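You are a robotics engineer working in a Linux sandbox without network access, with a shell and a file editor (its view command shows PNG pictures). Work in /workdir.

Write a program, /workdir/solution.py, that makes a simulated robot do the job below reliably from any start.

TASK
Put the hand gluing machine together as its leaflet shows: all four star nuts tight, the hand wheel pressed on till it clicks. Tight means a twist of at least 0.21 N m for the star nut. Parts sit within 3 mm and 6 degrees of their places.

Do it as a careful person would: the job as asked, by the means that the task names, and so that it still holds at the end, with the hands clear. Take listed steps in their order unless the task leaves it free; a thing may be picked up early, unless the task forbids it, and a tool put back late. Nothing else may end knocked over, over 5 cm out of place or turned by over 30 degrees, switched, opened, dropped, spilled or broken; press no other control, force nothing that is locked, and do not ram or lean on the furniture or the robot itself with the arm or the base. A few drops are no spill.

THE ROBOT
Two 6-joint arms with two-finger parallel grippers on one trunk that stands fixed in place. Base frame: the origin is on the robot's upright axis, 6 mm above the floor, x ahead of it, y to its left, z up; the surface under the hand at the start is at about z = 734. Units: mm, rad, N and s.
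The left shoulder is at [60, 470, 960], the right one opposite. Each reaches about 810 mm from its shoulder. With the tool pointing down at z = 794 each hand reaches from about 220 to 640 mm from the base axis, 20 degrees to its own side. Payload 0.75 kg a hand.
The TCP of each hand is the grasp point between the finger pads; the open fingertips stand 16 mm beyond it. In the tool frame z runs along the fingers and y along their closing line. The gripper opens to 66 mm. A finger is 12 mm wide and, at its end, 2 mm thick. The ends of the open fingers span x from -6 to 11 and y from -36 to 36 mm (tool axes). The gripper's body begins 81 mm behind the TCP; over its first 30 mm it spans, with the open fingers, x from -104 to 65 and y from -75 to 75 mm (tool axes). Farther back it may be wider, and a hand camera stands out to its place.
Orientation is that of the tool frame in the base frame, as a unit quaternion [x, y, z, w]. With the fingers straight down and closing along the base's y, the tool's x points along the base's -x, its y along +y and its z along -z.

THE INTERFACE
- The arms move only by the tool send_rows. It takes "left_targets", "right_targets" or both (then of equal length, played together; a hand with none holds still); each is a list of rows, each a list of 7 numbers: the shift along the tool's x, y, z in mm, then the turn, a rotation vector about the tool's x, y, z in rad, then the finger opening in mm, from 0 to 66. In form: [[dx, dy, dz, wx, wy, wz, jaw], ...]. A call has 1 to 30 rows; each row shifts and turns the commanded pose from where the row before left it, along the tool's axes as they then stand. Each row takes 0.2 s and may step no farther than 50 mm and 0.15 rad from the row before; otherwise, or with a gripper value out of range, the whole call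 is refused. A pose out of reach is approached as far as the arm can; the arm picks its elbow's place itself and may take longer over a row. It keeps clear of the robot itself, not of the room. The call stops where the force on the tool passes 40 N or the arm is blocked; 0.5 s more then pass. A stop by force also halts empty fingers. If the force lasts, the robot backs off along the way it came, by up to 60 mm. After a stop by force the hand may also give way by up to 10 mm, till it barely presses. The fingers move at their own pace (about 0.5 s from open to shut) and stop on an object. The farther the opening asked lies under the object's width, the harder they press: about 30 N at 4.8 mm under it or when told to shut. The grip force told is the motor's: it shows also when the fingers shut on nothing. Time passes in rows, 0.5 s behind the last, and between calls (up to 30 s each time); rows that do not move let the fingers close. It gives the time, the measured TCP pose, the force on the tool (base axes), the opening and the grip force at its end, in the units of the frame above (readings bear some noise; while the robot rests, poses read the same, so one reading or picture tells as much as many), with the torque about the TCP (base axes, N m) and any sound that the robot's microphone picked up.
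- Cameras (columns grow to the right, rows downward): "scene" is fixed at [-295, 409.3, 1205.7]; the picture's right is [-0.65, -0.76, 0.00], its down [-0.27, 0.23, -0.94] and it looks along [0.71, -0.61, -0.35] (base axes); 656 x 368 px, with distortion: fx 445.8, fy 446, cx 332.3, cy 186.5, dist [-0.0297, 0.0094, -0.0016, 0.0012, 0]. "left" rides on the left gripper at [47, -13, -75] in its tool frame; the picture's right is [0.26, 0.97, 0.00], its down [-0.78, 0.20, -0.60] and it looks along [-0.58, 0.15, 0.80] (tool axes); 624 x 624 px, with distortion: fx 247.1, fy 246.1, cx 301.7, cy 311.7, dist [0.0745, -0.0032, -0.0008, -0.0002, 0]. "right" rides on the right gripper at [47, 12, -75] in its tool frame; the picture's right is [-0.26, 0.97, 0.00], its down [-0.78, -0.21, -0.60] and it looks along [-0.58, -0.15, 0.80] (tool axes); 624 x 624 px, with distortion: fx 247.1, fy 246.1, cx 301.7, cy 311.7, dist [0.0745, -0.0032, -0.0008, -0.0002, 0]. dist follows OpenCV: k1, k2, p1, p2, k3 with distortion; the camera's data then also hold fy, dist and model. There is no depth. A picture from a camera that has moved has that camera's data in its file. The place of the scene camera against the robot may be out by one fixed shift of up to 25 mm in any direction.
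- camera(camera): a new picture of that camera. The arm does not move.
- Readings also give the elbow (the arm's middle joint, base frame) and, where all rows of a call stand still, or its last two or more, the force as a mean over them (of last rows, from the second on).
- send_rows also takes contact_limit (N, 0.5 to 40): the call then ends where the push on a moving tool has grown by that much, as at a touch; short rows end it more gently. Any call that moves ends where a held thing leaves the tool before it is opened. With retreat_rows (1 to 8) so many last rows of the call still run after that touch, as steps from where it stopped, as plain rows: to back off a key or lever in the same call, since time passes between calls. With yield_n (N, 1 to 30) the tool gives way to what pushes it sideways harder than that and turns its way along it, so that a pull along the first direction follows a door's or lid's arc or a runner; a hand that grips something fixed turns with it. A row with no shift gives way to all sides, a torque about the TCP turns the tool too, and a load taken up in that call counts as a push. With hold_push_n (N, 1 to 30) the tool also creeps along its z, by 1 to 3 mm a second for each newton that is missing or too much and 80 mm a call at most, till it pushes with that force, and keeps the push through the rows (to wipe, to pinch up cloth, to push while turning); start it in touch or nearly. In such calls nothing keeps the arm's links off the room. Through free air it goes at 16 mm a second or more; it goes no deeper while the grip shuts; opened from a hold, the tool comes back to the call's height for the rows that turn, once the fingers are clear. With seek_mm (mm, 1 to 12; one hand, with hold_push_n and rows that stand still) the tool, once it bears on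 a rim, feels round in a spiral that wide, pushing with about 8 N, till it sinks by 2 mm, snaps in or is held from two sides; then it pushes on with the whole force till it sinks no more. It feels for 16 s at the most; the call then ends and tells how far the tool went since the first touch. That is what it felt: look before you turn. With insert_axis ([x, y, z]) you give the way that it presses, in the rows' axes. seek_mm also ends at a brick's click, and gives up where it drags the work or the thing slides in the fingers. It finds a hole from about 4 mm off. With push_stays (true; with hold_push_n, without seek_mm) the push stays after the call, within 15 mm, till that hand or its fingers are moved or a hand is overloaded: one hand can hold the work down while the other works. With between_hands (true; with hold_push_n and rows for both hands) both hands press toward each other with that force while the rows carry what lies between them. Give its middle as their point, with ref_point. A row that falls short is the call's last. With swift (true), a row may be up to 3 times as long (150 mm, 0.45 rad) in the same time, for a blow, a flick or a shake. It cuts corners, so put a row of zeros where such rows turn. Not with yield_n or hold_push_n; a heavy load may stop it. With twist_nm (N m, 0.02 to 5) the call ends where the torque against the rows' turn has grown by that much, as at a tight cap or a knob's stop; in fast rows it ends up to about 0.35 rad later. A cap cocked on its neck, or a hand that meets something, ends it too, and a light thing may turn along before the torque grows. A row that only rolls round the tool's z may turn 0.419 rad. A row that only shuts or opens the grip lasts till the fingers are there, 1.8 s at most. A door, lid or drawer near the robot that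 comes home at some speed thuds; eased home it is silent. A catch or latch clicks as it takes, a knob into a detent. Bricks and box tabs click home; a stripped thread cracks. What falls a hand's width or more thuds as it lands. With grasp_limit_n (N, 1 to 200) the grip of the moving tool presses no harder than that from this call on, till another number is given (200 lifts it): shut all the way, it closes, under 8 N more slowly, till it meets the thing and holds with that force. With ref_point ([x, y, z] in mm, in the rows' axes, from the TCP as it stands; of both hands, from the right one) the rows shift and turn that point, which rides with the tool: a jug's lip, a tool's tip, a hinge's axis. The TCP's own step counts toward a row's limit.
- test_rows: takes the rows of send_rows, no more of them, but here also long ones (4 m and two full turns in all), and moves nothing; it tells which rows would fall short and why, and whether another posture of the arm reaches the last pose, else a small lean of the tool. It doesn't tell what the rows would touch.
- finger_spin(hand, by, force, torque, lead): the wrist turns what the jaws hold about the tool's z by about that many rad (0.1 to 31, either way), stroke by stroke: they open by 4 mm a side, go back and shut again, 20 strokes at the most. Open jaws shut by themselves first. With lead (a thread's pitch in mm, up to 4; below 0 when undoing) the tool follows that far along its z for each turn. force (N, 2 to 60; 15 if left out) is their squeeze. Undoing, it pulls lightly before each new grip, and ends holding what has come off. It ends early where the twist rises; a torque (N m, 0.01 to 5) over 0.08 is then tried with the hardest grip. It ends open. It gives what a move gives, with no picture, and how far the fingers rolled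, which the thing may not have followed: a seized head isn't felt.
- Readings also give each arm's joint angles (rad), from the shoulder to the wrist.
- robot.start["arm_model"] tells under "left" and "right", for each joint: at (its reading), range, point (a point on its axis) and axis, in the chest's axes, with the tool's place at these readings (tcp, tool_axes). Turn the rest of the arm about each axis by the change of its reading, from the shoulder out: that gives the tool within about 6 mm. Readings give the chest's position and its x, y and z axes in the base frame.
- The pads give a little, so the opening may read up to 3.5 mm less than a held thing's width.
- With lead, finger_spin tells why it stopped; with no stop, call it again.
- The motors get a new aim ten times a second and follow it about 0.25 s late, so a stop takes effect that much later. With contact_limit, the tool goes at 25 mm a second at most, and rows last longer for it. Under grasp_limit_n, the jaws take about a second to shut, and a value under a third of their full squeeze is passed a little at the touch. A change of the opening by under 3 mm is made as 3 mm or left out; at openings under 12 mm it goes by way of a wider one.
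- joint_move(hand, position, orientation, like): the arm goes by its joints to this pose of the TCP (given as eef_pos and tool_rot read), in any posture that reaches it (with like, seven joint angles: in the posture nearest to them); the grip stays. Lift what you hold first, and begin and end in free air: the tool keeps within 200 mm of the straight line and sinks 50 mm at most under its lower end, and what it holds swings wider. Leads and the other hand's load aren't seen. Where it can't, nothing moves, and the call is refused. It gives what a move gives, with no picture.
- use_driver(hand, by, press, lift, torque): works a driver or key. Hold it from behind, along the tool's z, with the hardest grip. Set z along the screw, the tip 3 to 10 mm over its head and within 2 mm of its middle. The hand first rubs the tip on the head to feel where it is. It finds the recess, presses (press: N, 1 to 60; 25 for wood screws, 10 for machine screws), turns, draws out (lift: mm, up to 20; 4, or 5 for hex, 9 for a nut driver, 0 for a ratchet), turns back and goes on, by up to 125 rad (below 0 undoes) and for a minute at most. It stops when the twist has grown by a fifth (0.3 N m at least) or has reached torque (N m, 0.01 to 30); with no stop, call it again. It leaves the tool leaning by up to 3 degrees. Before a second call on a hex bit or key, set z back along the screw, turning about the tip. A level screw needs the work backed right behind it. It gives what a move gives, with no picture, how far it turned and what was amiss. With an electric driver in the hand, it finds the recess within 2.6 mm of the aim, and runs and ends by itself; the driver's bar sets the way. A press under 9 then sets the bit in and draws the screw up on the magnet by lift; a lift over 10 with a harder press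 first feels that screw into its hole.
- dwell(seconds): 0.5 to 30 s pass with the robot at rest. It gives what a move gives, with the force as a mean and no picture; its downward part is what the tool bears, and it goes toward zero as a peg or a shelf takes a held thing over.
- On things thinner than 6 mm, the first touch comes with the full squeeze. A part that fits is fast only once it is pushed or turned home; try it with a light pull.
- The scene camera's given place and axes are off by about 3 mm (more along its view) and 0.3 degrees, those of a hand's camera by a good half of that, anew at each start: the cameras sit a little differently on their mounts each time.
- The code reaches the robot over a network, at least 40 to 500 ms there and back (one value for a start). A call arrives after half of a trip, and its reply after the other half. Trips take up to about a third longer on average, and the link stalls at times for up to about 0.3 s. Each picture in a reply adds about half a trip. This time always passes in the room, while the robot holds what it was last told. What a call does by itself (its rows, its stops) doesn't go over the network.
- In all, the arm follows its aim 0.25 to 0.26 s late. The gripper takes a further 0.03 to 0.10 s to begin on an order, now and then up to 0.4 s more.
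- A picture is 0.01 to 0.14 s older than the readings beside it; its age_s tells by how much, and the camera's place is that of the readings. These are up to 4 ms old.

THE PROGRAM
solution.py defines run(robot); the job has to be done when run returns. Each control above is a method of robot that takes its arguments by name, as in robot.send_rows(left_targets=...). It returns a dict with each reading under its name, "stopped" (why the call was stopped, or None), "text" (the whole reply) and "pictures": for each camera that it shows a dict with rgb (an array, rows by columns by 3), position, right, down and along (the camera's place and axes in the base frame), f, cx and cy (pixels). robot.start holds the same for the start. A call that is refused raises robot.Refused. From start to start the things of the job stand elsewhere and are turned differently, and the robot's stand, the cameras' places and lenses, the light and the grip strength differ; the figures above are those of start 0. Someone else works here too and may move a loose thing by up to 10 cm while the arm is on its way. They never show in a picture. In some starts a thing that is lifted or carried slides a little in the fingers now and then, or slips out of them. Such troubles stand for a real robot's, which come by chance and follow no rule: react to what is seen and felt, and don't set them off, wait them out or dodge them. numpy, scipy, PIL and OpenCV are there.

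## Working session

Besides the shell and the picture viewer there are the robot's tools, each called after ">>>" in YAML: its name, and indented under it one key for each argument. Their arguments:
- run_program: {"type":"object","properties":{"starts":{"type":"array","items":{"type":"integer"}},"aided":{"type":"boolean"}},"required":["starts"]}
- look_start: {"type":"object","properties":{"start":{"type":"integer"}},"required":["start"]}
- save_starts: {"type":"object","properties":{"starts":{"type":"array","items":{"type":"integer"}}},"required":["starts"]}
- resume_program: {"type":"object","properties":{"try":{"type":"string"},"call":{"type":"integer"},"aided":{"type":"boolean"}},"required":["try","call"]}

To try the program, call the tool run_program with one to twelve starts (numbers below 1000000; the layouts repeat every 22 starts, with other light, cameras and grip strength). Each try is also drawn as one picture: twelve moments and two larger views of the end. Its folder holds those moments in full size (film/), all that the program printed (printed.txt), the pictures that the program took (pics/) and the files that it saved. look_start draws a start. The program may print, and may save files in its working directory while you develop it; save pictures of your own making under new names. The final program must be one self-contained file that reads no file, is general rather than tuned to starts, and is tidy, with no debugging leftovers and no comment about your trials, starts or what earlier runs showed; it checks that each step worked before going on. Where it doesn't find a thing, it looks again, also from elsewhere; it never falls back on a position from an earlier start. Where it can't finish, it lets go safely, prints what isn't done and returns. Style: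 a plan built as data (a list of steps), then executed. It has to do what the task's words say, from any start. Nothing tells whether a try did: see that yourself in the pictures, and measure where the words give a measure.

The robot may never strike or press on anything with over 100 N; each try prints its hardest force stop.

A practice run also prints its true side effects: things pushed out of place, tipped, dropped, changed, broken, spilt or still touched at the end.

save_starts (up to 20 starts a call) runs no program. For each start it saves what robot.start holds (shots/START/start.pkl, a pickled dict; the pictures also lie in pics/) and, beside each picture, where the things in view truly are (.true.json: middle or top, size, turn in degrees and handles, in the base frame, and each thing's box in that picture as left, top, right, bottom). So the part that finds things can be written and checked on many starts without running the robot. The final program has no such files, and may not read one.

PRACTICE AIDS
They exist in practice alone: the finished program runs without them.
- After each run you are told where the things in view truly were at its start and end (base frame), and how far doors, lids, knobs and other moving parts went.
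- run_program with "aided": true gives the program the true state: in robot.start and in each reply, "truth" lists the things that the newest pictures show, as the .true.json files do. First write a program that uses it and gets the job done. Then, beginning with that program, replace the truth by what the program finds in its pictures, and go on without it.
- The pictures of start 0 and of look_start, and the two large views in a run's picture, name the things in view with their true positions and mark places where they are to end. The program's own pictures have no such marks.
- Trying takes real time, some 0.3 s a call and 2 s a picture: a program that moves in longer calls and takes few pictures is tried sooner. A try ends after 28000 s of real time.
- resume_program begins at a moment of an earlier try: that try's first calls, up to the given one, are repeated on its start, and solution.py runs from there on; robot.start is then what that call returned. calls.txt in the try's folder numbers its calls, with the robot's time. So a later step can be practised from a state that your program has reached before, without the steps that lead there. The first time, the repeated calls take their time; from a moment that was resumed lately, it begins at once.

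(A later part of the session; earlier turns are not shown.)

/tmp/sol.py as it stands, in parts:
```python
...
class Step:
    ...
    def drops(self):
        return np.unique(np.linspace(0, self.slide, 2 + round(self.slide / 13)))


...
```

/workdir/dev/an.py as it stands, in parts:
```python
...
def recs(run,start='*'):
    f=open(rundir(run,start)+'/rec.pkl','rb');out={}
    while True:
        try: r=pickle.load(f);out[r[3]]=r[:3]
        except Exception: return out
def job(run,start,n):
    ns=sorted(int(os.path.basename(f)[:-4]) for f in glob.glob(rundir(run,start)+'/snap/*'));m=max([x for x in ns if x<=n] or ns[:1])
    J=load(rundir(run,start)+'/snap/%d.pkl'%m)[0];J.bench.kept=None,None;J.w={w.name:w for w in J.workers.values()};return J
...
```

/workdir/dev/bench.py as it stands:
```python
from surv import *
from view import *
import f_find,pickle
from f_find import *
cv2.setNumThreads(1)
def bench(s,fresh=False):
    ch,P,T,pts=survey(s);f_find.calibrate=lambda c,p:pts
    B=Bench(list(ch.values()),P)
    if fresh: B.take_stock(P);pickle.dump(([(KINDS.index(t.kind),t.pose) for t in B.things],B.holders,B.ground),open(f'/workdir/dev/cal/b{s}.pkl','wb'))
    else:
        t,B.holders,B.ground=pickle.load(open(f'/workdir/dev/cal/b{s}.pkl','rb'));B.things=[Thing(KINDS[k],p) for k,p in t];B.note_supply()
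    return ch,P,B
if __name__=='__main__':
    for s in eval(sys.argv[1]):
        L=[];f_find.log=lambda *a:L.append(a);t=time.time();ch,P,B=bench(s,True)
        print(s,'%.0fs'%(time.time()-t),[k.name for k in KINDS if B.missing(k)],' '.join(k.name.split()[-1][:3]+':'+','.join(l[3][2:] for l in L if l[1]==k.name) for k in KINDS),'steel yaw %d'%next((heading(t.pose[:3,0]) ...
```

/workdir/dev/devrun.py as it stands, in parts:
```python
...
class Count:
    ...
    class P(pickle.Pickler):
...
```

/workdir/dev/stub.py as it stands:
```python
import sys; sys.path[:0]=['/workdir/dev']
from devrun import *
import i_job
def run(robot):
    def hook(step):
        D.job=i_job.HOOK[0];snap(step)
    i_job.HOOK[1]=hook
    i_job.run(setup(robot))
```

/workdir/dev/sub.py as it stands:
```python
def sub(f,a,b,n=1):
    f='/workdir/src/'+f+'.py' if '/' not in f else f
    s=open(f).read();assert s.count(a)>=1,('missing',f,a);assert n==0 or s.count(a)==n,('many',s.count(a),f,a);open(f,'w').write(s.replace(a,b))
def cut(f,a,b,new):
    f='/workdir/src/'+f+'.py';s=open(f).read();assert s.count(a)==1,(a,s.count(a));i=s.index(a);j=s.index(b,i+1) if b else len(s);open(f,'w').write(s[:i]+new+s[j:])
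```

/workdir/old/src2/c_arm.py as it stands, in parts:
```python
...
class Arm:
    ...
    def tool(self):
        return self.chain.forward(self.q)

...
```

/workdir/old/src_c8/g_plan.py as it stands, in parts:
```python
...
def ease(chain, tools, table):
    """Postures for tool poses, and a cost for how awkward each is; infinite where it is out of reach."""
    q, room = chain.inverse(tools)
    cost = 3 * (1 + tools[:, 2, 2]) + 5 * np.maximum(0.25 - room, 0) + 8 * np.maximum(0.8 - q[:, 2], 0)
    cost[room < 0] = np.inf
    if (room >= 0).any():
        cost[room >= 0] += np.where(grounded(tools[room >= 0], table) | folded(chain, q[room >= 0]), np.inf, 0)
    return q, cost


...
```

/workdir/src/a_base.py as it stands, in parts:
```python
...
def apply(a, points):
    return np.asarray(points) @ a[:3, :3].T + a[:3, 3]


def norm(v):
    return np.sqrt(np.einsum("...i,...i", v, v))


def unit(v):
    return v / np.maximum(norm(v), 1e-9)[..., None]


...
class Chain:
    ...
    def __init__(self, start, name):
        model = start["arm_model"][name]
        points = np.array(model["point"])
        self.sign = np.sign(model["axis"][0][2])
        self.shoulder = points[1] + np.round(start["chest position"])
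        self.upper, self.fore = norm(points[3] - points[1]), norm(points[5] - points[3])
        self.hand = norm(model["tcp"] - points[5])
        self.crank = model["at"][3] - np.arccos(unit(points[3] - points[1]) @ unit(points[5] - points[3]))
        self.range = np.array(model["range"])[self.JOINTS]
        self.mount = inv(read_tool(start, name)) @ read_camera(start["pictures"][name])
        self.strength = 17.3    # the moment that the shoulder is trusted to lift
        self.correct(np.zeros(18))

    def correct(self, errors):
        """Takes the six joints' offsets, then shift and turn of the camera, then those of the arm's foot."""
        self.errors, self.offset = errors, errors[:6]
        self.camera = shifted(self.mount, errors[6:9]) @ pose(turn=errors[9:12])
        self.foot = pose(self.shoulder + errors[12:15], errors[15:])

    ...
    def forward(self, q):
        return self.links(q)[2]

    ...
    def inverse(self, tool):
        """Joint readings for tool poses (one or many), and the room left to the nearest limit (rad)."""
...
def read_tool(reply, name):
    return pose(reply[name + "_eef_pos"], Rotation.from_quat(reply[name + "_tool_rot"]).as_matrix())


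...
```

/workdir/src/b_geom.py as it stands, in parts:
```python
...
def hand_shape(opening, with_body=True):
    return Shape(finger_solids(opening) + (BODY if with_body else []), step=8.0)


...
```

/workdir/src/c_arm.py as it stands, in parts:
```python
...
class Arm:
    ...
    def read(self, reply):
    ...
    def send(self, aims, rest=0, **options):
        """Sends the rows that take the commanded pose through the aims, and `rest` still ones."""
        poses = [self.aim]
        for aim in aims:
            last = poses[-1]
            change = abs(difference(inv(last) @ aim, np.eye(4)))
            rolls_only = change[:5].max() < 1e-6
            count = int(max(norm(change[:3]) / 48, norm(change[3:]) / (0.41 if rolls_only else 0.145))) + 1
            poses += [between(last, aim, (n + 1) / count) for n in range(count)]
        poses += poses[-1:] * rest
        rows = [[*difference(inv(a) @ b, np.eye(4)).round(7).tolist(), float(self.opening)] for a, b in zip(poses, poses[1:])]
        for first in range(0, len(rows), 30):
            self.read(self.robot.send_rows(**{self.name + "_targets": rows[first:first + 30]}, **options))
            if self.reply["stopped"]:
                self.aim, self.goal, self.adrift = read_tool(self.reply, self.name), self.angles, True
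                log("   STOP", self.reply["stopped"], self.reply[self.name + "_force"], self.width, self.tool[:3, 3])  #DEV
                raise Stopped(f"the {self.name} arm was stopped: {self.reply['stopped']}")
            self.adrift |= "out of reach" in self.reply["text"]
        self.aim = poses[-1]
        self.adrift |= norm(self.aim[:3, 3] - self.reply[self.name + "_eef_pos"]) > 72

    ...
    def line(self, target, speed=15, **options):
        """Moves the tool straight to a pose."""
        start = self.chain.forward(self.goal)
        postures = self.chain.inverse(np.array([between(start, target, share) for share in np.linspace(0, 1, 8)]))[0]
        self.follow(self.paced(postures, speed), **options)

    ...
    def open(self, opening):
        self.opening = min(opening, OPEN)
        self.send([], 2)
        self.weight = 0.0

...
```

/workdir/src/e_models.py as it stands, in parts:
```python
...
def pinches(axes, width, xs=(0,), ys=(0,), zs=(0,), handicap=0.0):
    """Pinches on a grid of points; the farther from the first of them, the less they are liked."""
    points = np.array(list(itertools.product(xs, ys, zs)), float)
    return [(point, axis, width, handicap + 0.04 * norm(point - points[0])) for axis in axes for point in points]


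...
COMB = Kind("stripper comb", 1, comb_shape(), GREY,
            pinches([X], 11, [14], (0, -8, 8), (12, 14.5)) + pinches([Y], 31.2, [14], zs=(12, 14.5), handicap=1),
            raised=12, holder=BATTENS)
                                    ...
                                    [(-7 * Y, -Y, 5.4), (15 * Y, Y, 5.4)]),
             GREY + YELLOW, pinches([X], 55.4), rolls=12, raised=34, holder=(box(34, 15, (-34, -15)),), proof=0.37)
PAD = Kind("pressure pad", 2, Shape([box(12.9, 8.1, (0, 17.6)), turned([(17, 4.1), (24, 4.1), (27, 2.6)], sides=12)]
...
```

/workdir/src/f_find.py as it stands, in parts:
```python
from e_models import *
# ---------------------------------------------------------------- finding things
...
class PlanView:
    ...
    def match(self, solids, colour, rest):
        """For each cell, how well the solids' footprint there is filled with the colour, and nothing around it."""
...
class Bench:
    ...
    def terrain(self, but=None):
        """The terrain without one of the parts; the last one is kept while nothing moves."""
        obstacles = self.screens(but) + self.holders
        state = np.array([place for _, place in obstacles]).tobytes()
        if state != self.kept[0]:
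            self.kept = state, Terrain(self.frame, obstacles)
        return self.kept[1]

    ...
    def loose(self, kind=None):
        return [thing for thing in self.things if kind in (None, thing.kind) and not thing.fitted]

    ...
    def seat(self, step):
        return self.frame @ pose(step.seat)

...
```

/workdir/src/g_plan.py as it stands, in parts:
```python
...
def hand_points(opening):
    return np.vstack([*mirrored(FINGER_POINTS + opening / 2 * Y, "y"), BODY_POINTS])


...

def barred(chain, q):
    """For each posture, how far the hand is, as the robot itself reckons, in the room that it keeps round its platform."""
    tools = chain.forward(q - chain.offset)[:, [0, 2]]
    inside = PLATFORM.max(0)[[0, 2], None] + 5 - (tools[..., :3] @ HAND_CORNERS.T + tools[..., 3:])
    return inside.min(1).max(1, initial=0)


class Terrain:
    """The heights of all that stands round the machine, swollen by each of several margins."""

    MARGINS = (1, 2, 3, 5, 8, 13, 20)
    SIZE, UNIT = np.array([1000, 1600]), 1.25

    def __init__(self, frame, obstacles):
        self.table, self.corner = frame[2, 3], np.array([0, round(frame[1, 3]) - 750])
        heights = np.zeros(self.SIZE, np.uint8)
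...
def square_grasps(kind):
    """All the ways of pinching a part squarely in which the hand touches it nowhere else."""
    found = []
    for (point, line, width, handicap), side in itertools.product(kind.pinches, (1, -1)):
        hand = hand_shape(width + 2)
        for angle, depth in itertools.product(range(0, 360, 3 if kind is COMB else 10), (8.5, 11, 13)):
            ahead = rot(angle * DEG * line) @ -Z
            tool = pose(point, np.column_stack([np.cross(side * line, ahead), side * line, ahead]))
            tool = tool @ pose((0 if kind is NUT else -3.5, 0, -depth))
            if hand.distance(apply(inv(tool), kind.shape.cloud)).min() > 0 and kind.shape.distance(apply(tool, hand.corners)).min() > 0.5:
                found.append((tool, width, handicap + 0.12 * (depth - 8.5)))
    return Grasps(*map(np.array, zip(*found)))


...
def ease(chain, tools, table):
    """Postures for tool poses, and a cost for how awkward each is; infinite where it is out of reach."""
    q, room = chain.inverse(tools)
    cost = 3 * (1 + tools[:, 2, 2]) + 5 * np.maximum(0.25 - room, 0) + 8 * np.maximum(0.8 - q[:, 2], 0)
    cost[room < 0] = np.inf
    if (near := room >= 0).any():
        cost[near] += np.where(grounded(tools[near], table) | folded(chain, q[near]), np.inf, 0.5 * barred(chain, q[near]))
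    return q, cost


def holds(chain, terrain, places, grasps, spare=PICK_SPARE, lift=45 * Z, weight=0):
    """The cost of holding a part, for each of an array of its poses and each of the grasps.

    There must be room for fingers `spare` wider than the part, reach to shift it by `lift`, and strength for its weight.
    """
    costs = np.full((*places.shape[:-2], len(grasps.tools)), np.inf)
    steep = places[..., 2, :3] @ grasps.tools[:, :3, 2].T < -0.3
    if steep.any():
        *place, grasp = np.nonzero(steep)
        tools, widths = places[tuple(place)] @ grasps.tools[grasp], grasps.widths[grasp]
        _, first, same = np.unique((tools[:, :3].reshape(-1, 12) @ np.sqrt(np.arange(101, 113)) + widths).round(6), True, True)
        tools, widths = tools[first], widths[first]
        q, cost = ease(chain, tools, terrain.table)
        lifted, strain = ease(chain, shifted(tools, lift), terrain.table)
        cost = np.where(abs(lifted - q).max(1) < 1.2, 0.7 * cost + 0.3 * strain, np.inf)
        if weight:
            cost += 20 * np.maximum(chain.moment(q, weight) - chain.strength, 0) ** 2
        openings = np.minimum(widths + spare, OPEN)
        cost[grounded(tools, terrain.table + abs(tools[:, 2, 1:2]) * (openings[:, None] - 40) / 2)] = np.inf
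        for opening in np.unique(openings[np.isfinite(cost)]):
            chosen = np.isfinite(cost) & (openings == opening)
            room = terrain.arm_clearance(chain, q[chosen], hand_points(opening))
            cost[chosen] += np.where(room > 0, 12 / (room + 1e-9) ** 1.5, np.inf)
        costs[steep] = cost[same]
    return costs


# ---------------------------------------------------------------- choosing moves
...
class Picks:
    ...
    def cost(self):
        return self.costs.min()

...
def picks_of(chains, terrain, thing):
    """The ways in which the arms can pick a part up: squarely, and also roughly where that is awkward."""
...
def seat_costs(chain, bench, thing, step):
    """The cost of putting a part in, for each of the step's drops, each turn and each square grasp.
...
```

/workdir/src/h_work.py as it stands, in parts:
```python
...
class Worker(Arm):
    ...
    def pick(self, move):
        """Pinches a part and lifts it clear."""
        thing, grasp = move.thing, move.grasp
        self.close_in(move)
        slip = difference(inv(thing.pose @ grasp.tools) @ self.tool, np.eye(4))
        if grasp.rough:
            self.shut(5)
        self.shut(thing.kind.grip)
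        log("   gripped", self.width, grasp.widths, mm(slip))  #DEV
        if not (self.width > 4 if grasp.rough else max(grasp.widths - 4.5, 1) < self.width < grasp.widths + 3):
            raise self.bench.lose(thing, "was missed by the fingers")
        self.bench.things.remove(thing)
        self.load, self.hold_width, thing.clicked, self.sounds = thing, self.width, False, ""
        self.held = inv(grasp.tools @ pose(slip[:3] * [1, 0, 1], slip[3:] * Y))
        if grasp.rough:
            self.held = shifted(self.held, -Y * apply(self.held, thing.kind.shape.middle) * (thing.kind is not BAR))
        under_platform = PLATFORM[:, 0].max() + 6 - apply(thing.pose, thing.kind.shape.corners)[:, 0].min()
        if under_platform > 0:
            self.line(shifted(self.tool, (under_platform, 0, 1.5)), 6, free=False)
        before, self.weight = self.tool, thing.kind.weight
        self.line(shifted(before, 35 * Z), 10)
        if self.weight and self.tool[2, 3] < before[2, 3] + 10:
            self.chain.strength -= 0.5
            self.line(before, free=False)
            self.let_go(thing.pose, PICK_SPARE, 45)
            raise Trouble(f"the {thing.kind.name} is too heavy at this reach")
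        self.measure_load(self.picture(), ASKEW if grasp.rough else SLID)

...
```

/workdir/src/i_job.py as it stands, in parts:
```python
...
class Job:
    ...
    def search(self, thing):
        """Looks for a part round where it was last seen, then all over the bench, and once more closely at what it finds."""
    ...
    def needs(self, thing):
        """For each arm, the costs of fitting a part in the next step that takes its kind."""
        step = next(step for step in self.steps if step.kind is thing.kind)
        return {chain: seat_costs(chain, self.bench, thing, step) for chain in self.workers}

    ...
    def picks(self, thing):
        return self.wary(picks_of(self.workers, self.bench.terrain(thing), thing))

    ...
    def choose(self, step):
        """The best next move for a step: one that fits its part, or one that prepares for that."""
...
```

```bash
cd /workdir/dev; cat > /tmp/e.py <<'E'
from sub import *
cut('g_plan','def barred(chain, q):','class Terrain','''def barred(chain, q, opening):
    """For each posture, a cost for the risk that the robot, by its own reckoning, keeps the hand off its platform or an arm's foot."""
    tools, costs = chain.forward(q - chain.offset), np.zeros(len(q))
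    near = tools[:, 0, 3] < 330
    x, y, z = (tools[near, :3, :3] @ hand_shape(round(opening)).cloud.T + tools[near, :3, 3:]).transpose(1, 0, 2)
    in_platform = np.min([172 - x, 606 - abs(y), 831 - z], axis=0)
    in_foot = np.minimum(110 - (z - 835) / 6 - np.hypot(x - chain.shoulder[0], abs(y) - abs(chain.shoulder[1])), 905 - z)
    costs[near] = 0.12 * (np.maximum(in_platform, in_foot) + 5).max(1, initial=0) ** 2
    return costs


''')
sub('g_plan','np.inf, 0.5 * barred(chain, q[near]))','np.inf, 0)')
sub('g_plan','cost[chosen] += np.where(room > 0, 12 / (room + 1e-9) ** 1.5, np.inf)\n','''cost[chosen] += np.where(room > 0, 12 / (room + 1e-9) ** 1.5, np.inf)
            chosen &= np.isfinite(cost)
            if chosen.any():
                cost[chosen] += barred(chain, q[chosen], opening)
''')
sub('g_plan','ahead = rot(angle * DEG * line) @ -Z','ahead = rot(angle * DEG * line) @ unit(line[2] * line - Z)')
sub('e_models','''GREY + YELLOW, pinches([X], 55.4), rolls=12, raised=34, holder=(box(34, 15, (-34, -15)),), proof=0.37)''','''GREY + YELLOW, pinches([X], 55.4) + pinches(rot(np.outer([-10, 10], DEG * Y)) @ X, 55, handicap=3),
             rolls=12, raised=34, holder=(box(34, 15, (-34, -15)),), proof=0.37)''')
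sub('h_work','''        under_platform = PLATFORM[:, 0].max() + 6 - apply(thing.pose, thing.kind.shape.corners)[:, 0].min()
''','''        depths = PLATFORM.max(0) + 6 - abs(apply(thing.pose, thing.kind.shape.cloud))
        under_platform = depths[:, 0].max(where=depths[:, 1] > 0, initial=0)
''')
E
PYTHONPATH=.:$PYTHONPATH python /tmp/e.py; cat > /tmp/e.py <<'E'
from an import *
np.set_printoptions(precision=2)
J=job(27,47,1066);B=J.bench;t=B.loose(WHEEL)[0];print(t.pose)
st=J.steps[0];S=J.needs(t)
for p in J.picks(t):
    tot=p.costs+(0 if p.grasps.rough else S[p.chain].min((0,1)))
    for k in np.argsort(tot.ravel())[:24:4]:
        o,g=np.unravel_index(k,tot.shape)
        if np.isfinite(p.costs[o,g]):
            T=p.origins[o]@p.grasps.tools[g]
            print(J.workers[p.chain].name,p.grasps.rough,o,'%.1f %.1f'%(p.costs[o,g],tot[o,g]),T[:3,2],T[:3,1],barred(p.chain,p.chain.inverse(T[None])[0],66),p.chain.inverse(T))
m=J.choose(st);print(m.cost,m.step)
E
OMP_NUM_THREADS=1 PYTHONPATH=.:$PYTHONPATH python /tmp/e.py
```

```text
[[   1.     -0.06   -0.01  252.17]
 [   0.06    1.     -0.   -406.34]
 [   0.01    0.      1.    770.57]
 [   0.      0.      0.      1.  ]]
right False 6 1.3 1.7 [-0.02  0.34 -0.94] [-1.   -0.06 -0.01] [0.] (array([-0.02,  0.1 ,  2.69,  0.7 ,  0.54, -2.41]), np.float64(0.3408938931253714))
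right False 6 2.5 2.9 [-0.02  0.34 -0.94] [-1.   -0.06 -0.01] [0.] (array([-0.02,  0.12,  2.69,  0.74,  0.52, -2.44]), np.float64(0.33982314688855825))
right False 6 3.5 4.1 [-0.03  0.5  -0.87] [-1.   -0.06 -0.01] [0.] (array([-0.19,  0.19,  2.67,  0.86,  0.68, -2.72]), np.float64(0.1856910001314124))
right False 6 1.1 5.2 [-0.01  0.18 -0.98] [1.   0.06 0.01] [0.] (array([0.13, 0.08, 2.69, 0.4 , 0.42, 1.16]), np.float64(0.2614174720503327))
right False 6 1.1 5.3 [-0.01  0.18 -0.98] [-1.   -0.06 -0.01] [0.] (array([ 0.16,  0.06,  2.68,  0.37,  0.44, -1.92]), np.float64(0.2837881499750489))
right False 0 6.1 6.6 [-0.18  0.33 -0.93] [-0.98 -0.06  0.17] [0.] (array([-0.01,  0.18,  2.56,  0.49,  0.7 , -2.14]), np.float64(0.4629650421891967))
1.6902294664006818 Step(where='clicked onto the shaft', kind=Kind(name='hand wheel', count=1, shape=<b_geom.Shape object at 0x7f7fb15b0050>, colour=[3, 1], pinches=[(array([0., 0., 0.]), array([1., 0., 0.]), 55.4, np.float64(0.0)), (array([0., 0., 0.]), array([0.98, 0.  , 0.17]), 55, np.float64(3.0)), (array([0., 0., 0.]), array([ 0.98,  0.  , -0.17]), 55, np.float64(3.0))], folds=1, rolls=12, raised=34, holder=(array([[-34., -15., -34.],
       [-34., -15., -15.],
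       [-34.,  15., -34.],
       [-34.,  15., -15.],
       [ 34., -15., -34.],
       [ 34., -15., -15.],
       [ 34.,  15., -34.],
       [ 34.,  15., -15.]]),), proof=0.37, grip=200, weight=0), seat=(0, -117, 58.7), entry=22, start=35, drops=(4,), aside=0, play=2.6, shuts_in=False, way=(0, -1, 0), drive='press')
```

```bash
cd /workdir/dev; cat > /tmp/e.py <<'E'
from an import *
np.set_printoptions(precision=2)
for run,s,ns in((27,47,(1072,1084,1096,1108)),(22,4,(1045,1048)),(24,14,(676,)),(24,20,(719,))):
  J=job(run,s,ns[0]);R=recs(run,s);w=J.w['right']
  for n in ns:
    r=R[n][2];w.read(r);T=read_tool(r,'right');P=apply(T,hand_points(w.width));rr=norm(P[:,:2]-(60,-470));k=rr.argmin()
    print(n,w.chain.shoulder,w.angles,T[:3,3],w.tool[:3,3],w.chain.forward(w.angles-w.chain.offset)[:3,3],'r',rr[k].round(),P[k],barred(w.chain,w.angles[None],w.width))
E
OMP_NUM_THREADS=1 PYTHONPATH=.:$PYTHONPATH python /tmp/e.py
```

```text
1072 [  60. -470.  960.] [-0.03  0.    2.69  0.63  0.59 -2.35] [ 241.7 -409.2  801. ] [ 252.62 -407.55  802.48] [ 244.29 -408.34  802.76] r 113.0 [ 170.45 -448.24  893.18] [0.]
1084 [  60. -470.  960.] [-0.04 -0.05  2.7   0.61  0.61 -2.31] [ 240.8 -410.   809.1] [ 251.8  -408.16  810.83] [ 243.35 -409.18  810.84] r 110.0 [ 167.88 -449.02  899.87] [0.]
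1096 [  60. -470.  960.] [-0.04 -0.06  2.71  0.62  0.61 -2.32] [ 241.1 -409.5  810.5] [ 252.09 -407.83  812.32] [ 243.63 -408.74  812.27] r 109.0 [ 167.18 -448.39  900.51] [0.]
1108 [  60. -470.  960.] [ 0.13 -0.09  2.71  0.31  0.5   1.26] [ 243.3 -417.1  805.3] [ 252.3  -413.13  807.13] [ 245.86 -416.32  807.01] r 111.0 [ 169.08 -451.57  896.96] [0.]
1045 [  60. -470.  960.] [-0.09 -0.14  2.68  0.07  0.62  2.7 ] [ 245.4 -478.4  819.4] [ 246.78 -481.16  821.08] [ 244.59 -477.12  820.06] r 73.0 [ 128.44 -494.51  936.8 ] [0.]
1048 [  60. -470.  960.] [-0.1  -0.17  2.68  0.07  0.62  2.69] [ 247.8 -480.4  824. ] [ 249.1  -483.11  825.75] [ 246.97 -479.09  824.68] r 73.0 [ 127.98 -496.14  938.53] [0.]
676 [  60. -470.  960.] [ 0.34  0.05  2.69 -0.02  0.39 -2.41] [ 242.7 -406.8  779.9] [ 246.38 -409.36  783.44] [ 244.13 -408.98  781.3 ] r 107.0 [ 124.98 -385.58  895.71] [0.]
719 [  60. -470.  960.] [ 0.15  0.11  2.63 -0.05  0.41 -2.53] [ 265.1 -443.7  775.8] [ 269.   -445.05  776.65] [ 266.64 -446.57  776.55] r 105.0 [ 149.96 -415.68  892.76] [0.01]
```

```bash
cd /workdir/dev; cat > /tmp/e.py <<'E'
from sub import *
sub('g_plan','''    in_foot = np.minimum(110 - (z - 835) / 6 - np.hypot(x - chain.shoulder[0], abs(y) - abs(chain.shoulder[1])), 905 - z)
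    costs[near] = 0.12 * (np.maximum(in_platform, in_foot) + 5).max(1, initial=0) ** 2
''','''    in_foot = np.minimum(106 - np.hypot(x - chain.shoulder[0], abs(y) - abs(chain.shoulder[1])), 900 - z)
    costs[near] = 0.1 * (np.maximum(in_platform, in_foot) + chain.berth).max(1, initial=0) ** 2
''')
sub('a_base','''        self.correct(np.zeros(18))''','''        self.berth = 6          # how far the hand had better keep from the robot's body
        self.correct(np.zeros(18))''')
sub('c_arm','''            self.adrift |= "out of reach" in self.reply["text"]
''','''            self.adrift |= "out of reach" in self.reply["text"]
            self.chain.berth += 3 * ("robot's body" in self.reply["text"])
''')
E
PYTHONPATH=.:$PYTHONPATH python /tmp/e.py; cat > t33.py <<'E'
# all picks with their outcome
import glob,re,collections,numpy as np,sys
S=collections.defaultdict(list)
for f in sorted(glob.glob('/workdir/runs/0[2-9]*/log.txt')):
    L=open(f).read().split('\n');cur=None
    for l in L:
        m=re.match(r'\s*(\d+) MOVE (\w+ \w+|trough).* (left|right) cost.*\[(.*)\] t ([\d.]+)',l)
        if m:cur=dict(f=f[14:-8],n=m[1],g=np.array(m[4].split(),float),t=float(m[5]),w=None,slip=None,rows=0);S[m[2].replace(' between','').replace(' None','')].append(cur)
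        elif cur and 'gripped' in l:cur['w']=float(l.split()[2])
        elif cur and 'STOP' in l and cur['w'] and not cur['slip'] and re.search('left the|slip|leave|lost',l):cur['slip']=l
        elif 'SNAP' in l:cur=None
for k,v in S.items():
    print(k,len(v),sum(bool(x['slip']) for x in v),collections.Counter(int(x['w']) for x in v if x['w']).most_common(5))
    for x in v:
        if x['slip']:print('    ',x['f'],x['n'],x['w'],x['g'],x['slip'][:5],x['slip'][-30:])
E
python t33.py
```

```text
bearing block 284 6 [(22, 146), (23, 64), (35, 47), (34, 6), (32, 1)]
     022_start10 213 35.5 [  0.  -12.2  28.8  15.7  15.7 -89. ]  225  .8] 0.0 [ 290.8 -527.1  944. ]
     022_start3 203 22.9 [ -17.1    0.    27.3   61.6   -0.  -169.1]  216  , 0.4] 0.0 [539.4  18.8 807.4]
     024_start3 242 22.9 [ -17.1    0.    27.3   61.6   -0.  -169.1]  254  , 0.4] 0.0 [539.   17.2 807.3]
     026_start13 83 23.0 [ 4.9  0.  30.8  0.  10.   0. ]   94  , 0.1] 0.0 [577.4 201.4 799.6]
     026_start34 52 23.0 [  -8.1    0.    27.3   61.6   -0.  -169.1]   63  , 0.9] 0.0 [513.6 146.  794.1]
     026_start34 318 35.3 [  0.   -1.2  31.1  23.5 -23.5  87.8]  331  , 0.2] 0.0 [290.8 -46.1 826.1]
trough 64 11 [(2, 63), (59, 1)]
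     026_start18 122 2.3 [ 28.5  19.5  41.5  15.7 -15.7  89. ]  130  .2] 0.0 [ 264.7 -163.2  815.4]
     026_start18 160 2.3 [ 28.5  19.5  41.5  15.7 -15.7  89. ]  168  .1] 0.0 [ 265.  -161.8  817.1]
     026_start18 184 2.3 [ 28.5  19.5  41.5  15.7 -15.7  89. ]  195  .9] 0.0 [ 263.9 -160.8  819.2]
     026_start18 212 2.3 [ 28.5  19.5  41.5  15.7 -15.7  89. ]  225  .0] 0.0 [ 264.9 -163.2  816. ]
     026_start18 253 2.3 [ 28.5  19.5  41.5  15.7 -15.7  89. ]  264  .0] 0.0 [ 265.9 -163.6  817.9]
     026_start18 291 2.3 [ 28.5  19.5  41.5  15.7 -15.7  89. ]  299  .8] 0.0 [ 263.8 -163.5  817. ]
     026_start18 325 2.3 [ 28.5  19.5  41.5  15.7 -15.7  89. ]  336  .0] 0.0 [ 265.1 -162.7  819.9]
     026_start18 353 2.3 [ 28.5  19.5  41.5  15.7 -15.7  89. ]  361  .2] 0.0 [ 265.7 -163.9  816.1]
     026_start18 390 2.3 [ 28.5  19.5  41.5  15.7 -15.7  89. ]  401  .1] 0.0 [ 265.5 -163.3  818.8]
     026_start18 428 2.3 [ 28.5  19.5  41.5  15.7 -15.7  89. ]  438  .1] 0.0 [ 266.  -162.4  819.9]
     026_start21 111 2.4 [ 28.5  20.4  39.2  15.7 -15.7  89. ]  124  .9] 0.0 [ 392.  -360.5  979.5]
steel roller 52 0 [(39, 52)]
rubber roller 47 0 [(39, 47)]
pressure pad 118 1 [(21, 85), (22, 13), (34, 9), (6, 3), (30, 1)]
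     022_start8 317 21.8 [ 16.7   0.   24.   76.1   0.  163.1]  328  .8] 0.0 [ 321.5 -166.5  804.6]
rubber spring 107 0 [(15, 56), (16, 42), (14, 4), (36, 1), (17, 1)]
bridge bar 161 10 [(21, 150), (9, 8)]
     022_start5 489 21.3 [  1.5   0.   19.4   0.  -10.    0. ]  505   -0.8] 0.0 [398.3 -16.7 888.2]
     024_start15 512 21.4 [  1.5   0.   19.4   0.  -10.    0. ]  523  , 0.5] 0.0 [441.  -48.3 792.9]
     024_start17 480 21.2 [ -10.1    1.6   -5.8  -17.1 -144.1   -6.8]  490  , 0.0] 0.0 [579.   74.3 783.6]
     026_start13 591 21.2 [ -19.8    0.    14.2   61.6   -0.  -169.1]  606  , 0.1] 0.0 [597.8 200.6 861.3]
     026_start21 440 21.3 [-35.7   0.   20.2   0.  -40.    0. ]  454  , 0.5] 0.0 [495.3 -51.6 849.8]
     026_start30 419 21.3 [ 3.5  0.  17.5  0.   0.   0. ]  429   -0.4] 0.0 [360.7 -72.2 890.1]
     026_start30 645 9.6 [  4.   19.2   4.2 -91.4   2.7   2.8]  657  .1] 0.0 [ 305.5 -106.6  802.6]
     026_start34 566 21.3 [ 3.5  0.  17.5  0.   0.   0. ]  583  , 0.6] 0.0 [284.2  -9.9 856.5]
     027_start49 474 21.2 [  -7.1    0.    17.1   31.3   -0.  -177.3]  485  , 0.2] 0.0 [616.3 203.5 787.1]
     027_start60 457 21.4 [  -7.1    0.    17.1   31.3   -0.  -177.3]  470   -0.4] 0.0 [341.  124.3 833.3]
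star nut 173 3 [(28, 115), (27, 49), (29, 3), (9, 1)]
     022_start4 633 28.2 [ 0.  0. 25.  0.  0. 90.]  720  .9] 0.0 [ 510.5 -128.1  924.5]
     022_start4 841 28.2 [ 0.  0. 25.  0.  0. 90.]  852  .4] 0.0 [ 513.9 -142.6  948.1]
     024_start14 696 9.4 [ 0.   1.5 22.4 -7.9  7.9 89.8]  713  .5] 0.0 [ 239.2 -419.8  794. ]
stripper comb 43 6 [(11, 35), (31, 6)]
     026_start13 1803 11.5 [ 14.   -5.7  24.5   9.4   9.4 -89.6] 1822  .5] 0.0 [ 531.7 -162.2  985.7]
     026_start21 1024 11.5 [ 14.   -5.7  24.5   9.4   9.4 -89.6] 1034  .2] 0.0 [ 626.5 -666.1  820.1]
     027_start44 909 11.6 [14.   4.1 25.3 -2.4  2.4 90. ]  920  .5] 0.0 [ 531.5 -300.5  993.7]
     027_start55 838 11.5 [14.   4.1 25.3 -2.4  2.4 90. ]  853  .4] 0.0 [ 538.7 -541.5  898.5]
     027_start55 869 11.5 [ 14.   -4.8  27.1   4.7   4.7 -89.9]  884  .1] 0.0 [ 546.4 -506.   922.9]
     027_start57 1693 11.5 [ 14.   -6.1  26.5   9.4   9.4 -89.6] 1711  , 2.4] 0.0 [278.5 -73.6 886.4]
feed plate 36 0 [(4, 36)]
hand wheel 49 0 [(55, 34), (54, 5)]
```

```bash
cd /workdir/dev; cat > /tmp/e.py <<'E'
import glob,re,collections,numpy as np,sys
for f in sorted(glob.glob('/workdir/runs/02[4-9]*/log.txt')):
    L=open(f).read().split('\n');cur=None;o=[]
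    for l in L:
        m=re.match(r'\s*(\d+) MOVE (\w+ \w+|trough).* (left|right) cost.*\[(.*)\] t ([\d.]+)',l)
        if m:cur=m[2].split()[-1 if 'trough' not in m[2] else 0]+'~'*('rough [' in l);k=0
        elif 'in hand' in l:
            v=np.array(re.search(r'\[(.*)\]',l)[1].split(),float);k+=1
            if np.linalg.norm(v[:3])>2.8 and cur and '~' not in cur and k<4:o.append('%s%d(%.0f,%.0f;%.0f)'%(cur,k,v[0],v[2],v[4]))
        elif 'STOP' in l and re.search('left the|slip|leave|lost',l):o.append('DROP '+str(cur))
    if o and 'start18' not in f:print(f[14:-8],' '.join(o))
E
python /tmp/e.py; cat > /tmp/e.py <<'E'
from bench import *
from i_job import *
G=square_grasps(COMB);st=next(s for s in PLAN if s.kind is COMB);i=PLAN.index(st)
tip=np.array([apply(t,[[-.5,0,16],[9.5,0,16]])[:,2].mean() for t in G.tools]);bite=17.7-tip
for s in (0,3,6,11,13,21):
    ch,P,B=bench(s)
    for x in PLAN[:i]:
        t=B.loose(x.kind)[0];t.pose=B.seat(x);t.fitted=True
    t=B.loose(COMB)[0];c=ch['right'];S=seat_costs(c,B,t,st);p=picks_of([c],B.terrain(t),t)[0];tot=S.min((0,1))+p.costs.min(0);o=[]
    for w in (11,31.2):
        for lo in (4,8,10,11,12,13):
            k=np.where((G.widths==w)&(bite>lo),tot,np.inf).argmin();o.append('%.0f:%.1fv%d'%(bite[k],tot[k],st.drops[S[:,0,k].argmin()]))
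    print(s,' '.join(o))
E
OMP_NUM_THREADS=1 PYTHONPATH=.:$PYTHONPATH python /tmp/e.py
```

```text
024_start0 spring1(-1,3;-1) DROP nut
024_start14 spring1(-3,-1;-0) DROP nut comb2(-0,3;-0)
024_start15 DROP bar
024_start16 plate1(-0,3;-0)
024_start17 block2(-0,5;0) roller3(1,3;-2) pad1(1,-3;0) pad2(-0,10;-10) DROP bar~
024_start20 pad1(-3,1;-1)
024_start21 spring1(-4,-4;6)
024_start3 block2(1,4;2) block1(-25,22;-0) DROP block plate1(-3,0;0)
026_start1 trough3(-11,7;-20) spring3(-1,3;4) DROP nut
026_start13 DROP block block1(6,21;0) block2(-2,2;-2) pad1(-3,1;-4) spring1(2,2;5) DROP bar DROP comb
026_start21 DROP trough spring1(-4,-0;0) DROP bar DROP comb
026_start29 trough3(28,12;21)
026_start30 roller2(-0,5;-1) spring1(-4,-3;-0) DROP bar DROP bar~
026_start31 spring1(2,4;-0) DROP nut
026_start34 DROP block block2(1,3;-1) block2(0,4;1) DROP block roller2(1,4;-0) DROP bar
026_start39 roller1(2,-3;-0)
027_start44 roller2(1,10;-1) DROP comb
027_start45 spring2(2,4;14) spring3(3,2;14)
027_start47 DROP nut
027_start49 trough2(-1,4;-3) DROP bar comb3(-0,5;0)
027_start54 roller1(0,3;-0) DROP nut
027_start55 block2(-0,4;-2) DROP comb DROP comb comb2(0,4;0)
027_start56 roller2(1,5;0)
027_start57 block2(0,3;-1) DROP comb plate2(7,-6;23) plate3(-3,4;-12)
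027_start60 trough1(-0,3;-1) DROP bar bar2(1,3;0) plate1(-1,3;-0)
0 8:1.2v0 8:1.2v0 11:1.4v0 13:2.8v4 13:2.8v4 13:2.8v4 6:3.1v7 8:3.2v4 11:3.5v4 13:4.8v7 13:4.8v7 13:4.8v7
3 8:1.2v0 8:1.2v0 11:1.4v0 13:2.8v4 13:2.8v4 13:2.8v4 6:3.1v7 8:3.2v4 11:3.5v4 13:4.8v7 13:4.8v7 13:4.8v7
6 8:2.2v0 10:2.7v0 10:2.7v0 13:6.4v0 13:6.4v0 13:6.4v0 6:3.2v7 8:3.5v7 11:4.3v7 13:6.6v0 13:6.6v0 13:6.6v0
11 8:1.2v0 8:1.2v0 11:1.4v0 13:2.8v4 13:2.8v4 13:2.8v4 6:3.1v7 8:3.2v4 11:3.5v4 13:4.8v7 13:4.8v7 13:4.8v7
13 13:infv0 13:infv0 13:infv0 13:infv0 13:infv0 13:infv0 13:infv0 13:infv0 13:infv0 13:infv0 13:infv0 13:infv0
21 8:2.0v0 8:2.1v0 10:2.3v0 13:4.5v4 13:4.5v4 13:4.5v4 6:6.0v7 8:7.1v7 11:8.6v10 13:infv0 13:infv0 13:infv0
```

```bash
cd /workdir/dev; cat > /tmp/e.py <<'E'
from sub import *
sub('g_plan','handicap + 0.12 * (depth - 8.5)))','handicap + 0.05 * (depth - 8.5) ** 2))')
sub('e_models','''pinches([X], 11, [14], (0, -8, 8), (12, 14.5)) + pinches([Y], 31.2, [14], zs=(12, 14.5), handicap=1),''','''pinches([X], 11, [14], (0, -8, 8), [12]) + pinches([X], 11, [14], (0, -8, 8), [14.5], 0.8)
            + pinches([Y], 31.2, [14], zs=(12, 14.5), handicap=1),''')
E
PYTHONPATH=.:$PYTHONPATH python /tmp/e.py; (OMP_NUM_THREADS=1 python t16.py "(0,3,4,9,13)" > /tmp/o1 2>&1 & OMP_NUM_THREADS=1 python t16.py "(11,14,20,21)" > /tmp/o2 2>&1; wait; cat /tmp/o1 /tmp/o2); cp stub.py ../solution.py
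```

```text
0 21s(5) rol:5r blo:5r blo:4r>1r pad:6r spr:2l>2r bar:2l>2r bar:4l>2r
3 23s(6) blo:5l blo:4l>2r blo:4l>1r pad:4l>3r pad:12r~>3r spr:3l>2r spr:4l>2r bar:3l>2r bar:3l>2r nut:6r/1r
4 24s(5) blo:3l>2r blo:4r>2r blo:10r~>1r spr:12r~>2r bar:3l>2r bar:5l>2r nut:1l>1r/1r
9 16s(5) tro:4r>3r blo:3l>1r blo:5l>1r pad:3l>3r bar:3l>2r bar:5l>2r
13 23s(6) blo:2l>2r rol:(rol)1r>14rv6 blo:4l>3r blo:4l>2r pad:18r~>3r spr:2l>2r bar:6l>2r nut:2l/6r! nut:1r/5r! nut:11l~>1r/1r com:11r>8rv10 pla:5l
11 18s(4) blo:3r>1r pad:5r bar:3l>2r
14 13s(4) blo:3r>1r bar:4l>2r whe:8r/4r
20 11s(4) pad:5r pad:5r bar:4l>2r
21 15s(4) rol:5r blo:5r bar:7l>2r bar:15r~>2r
```

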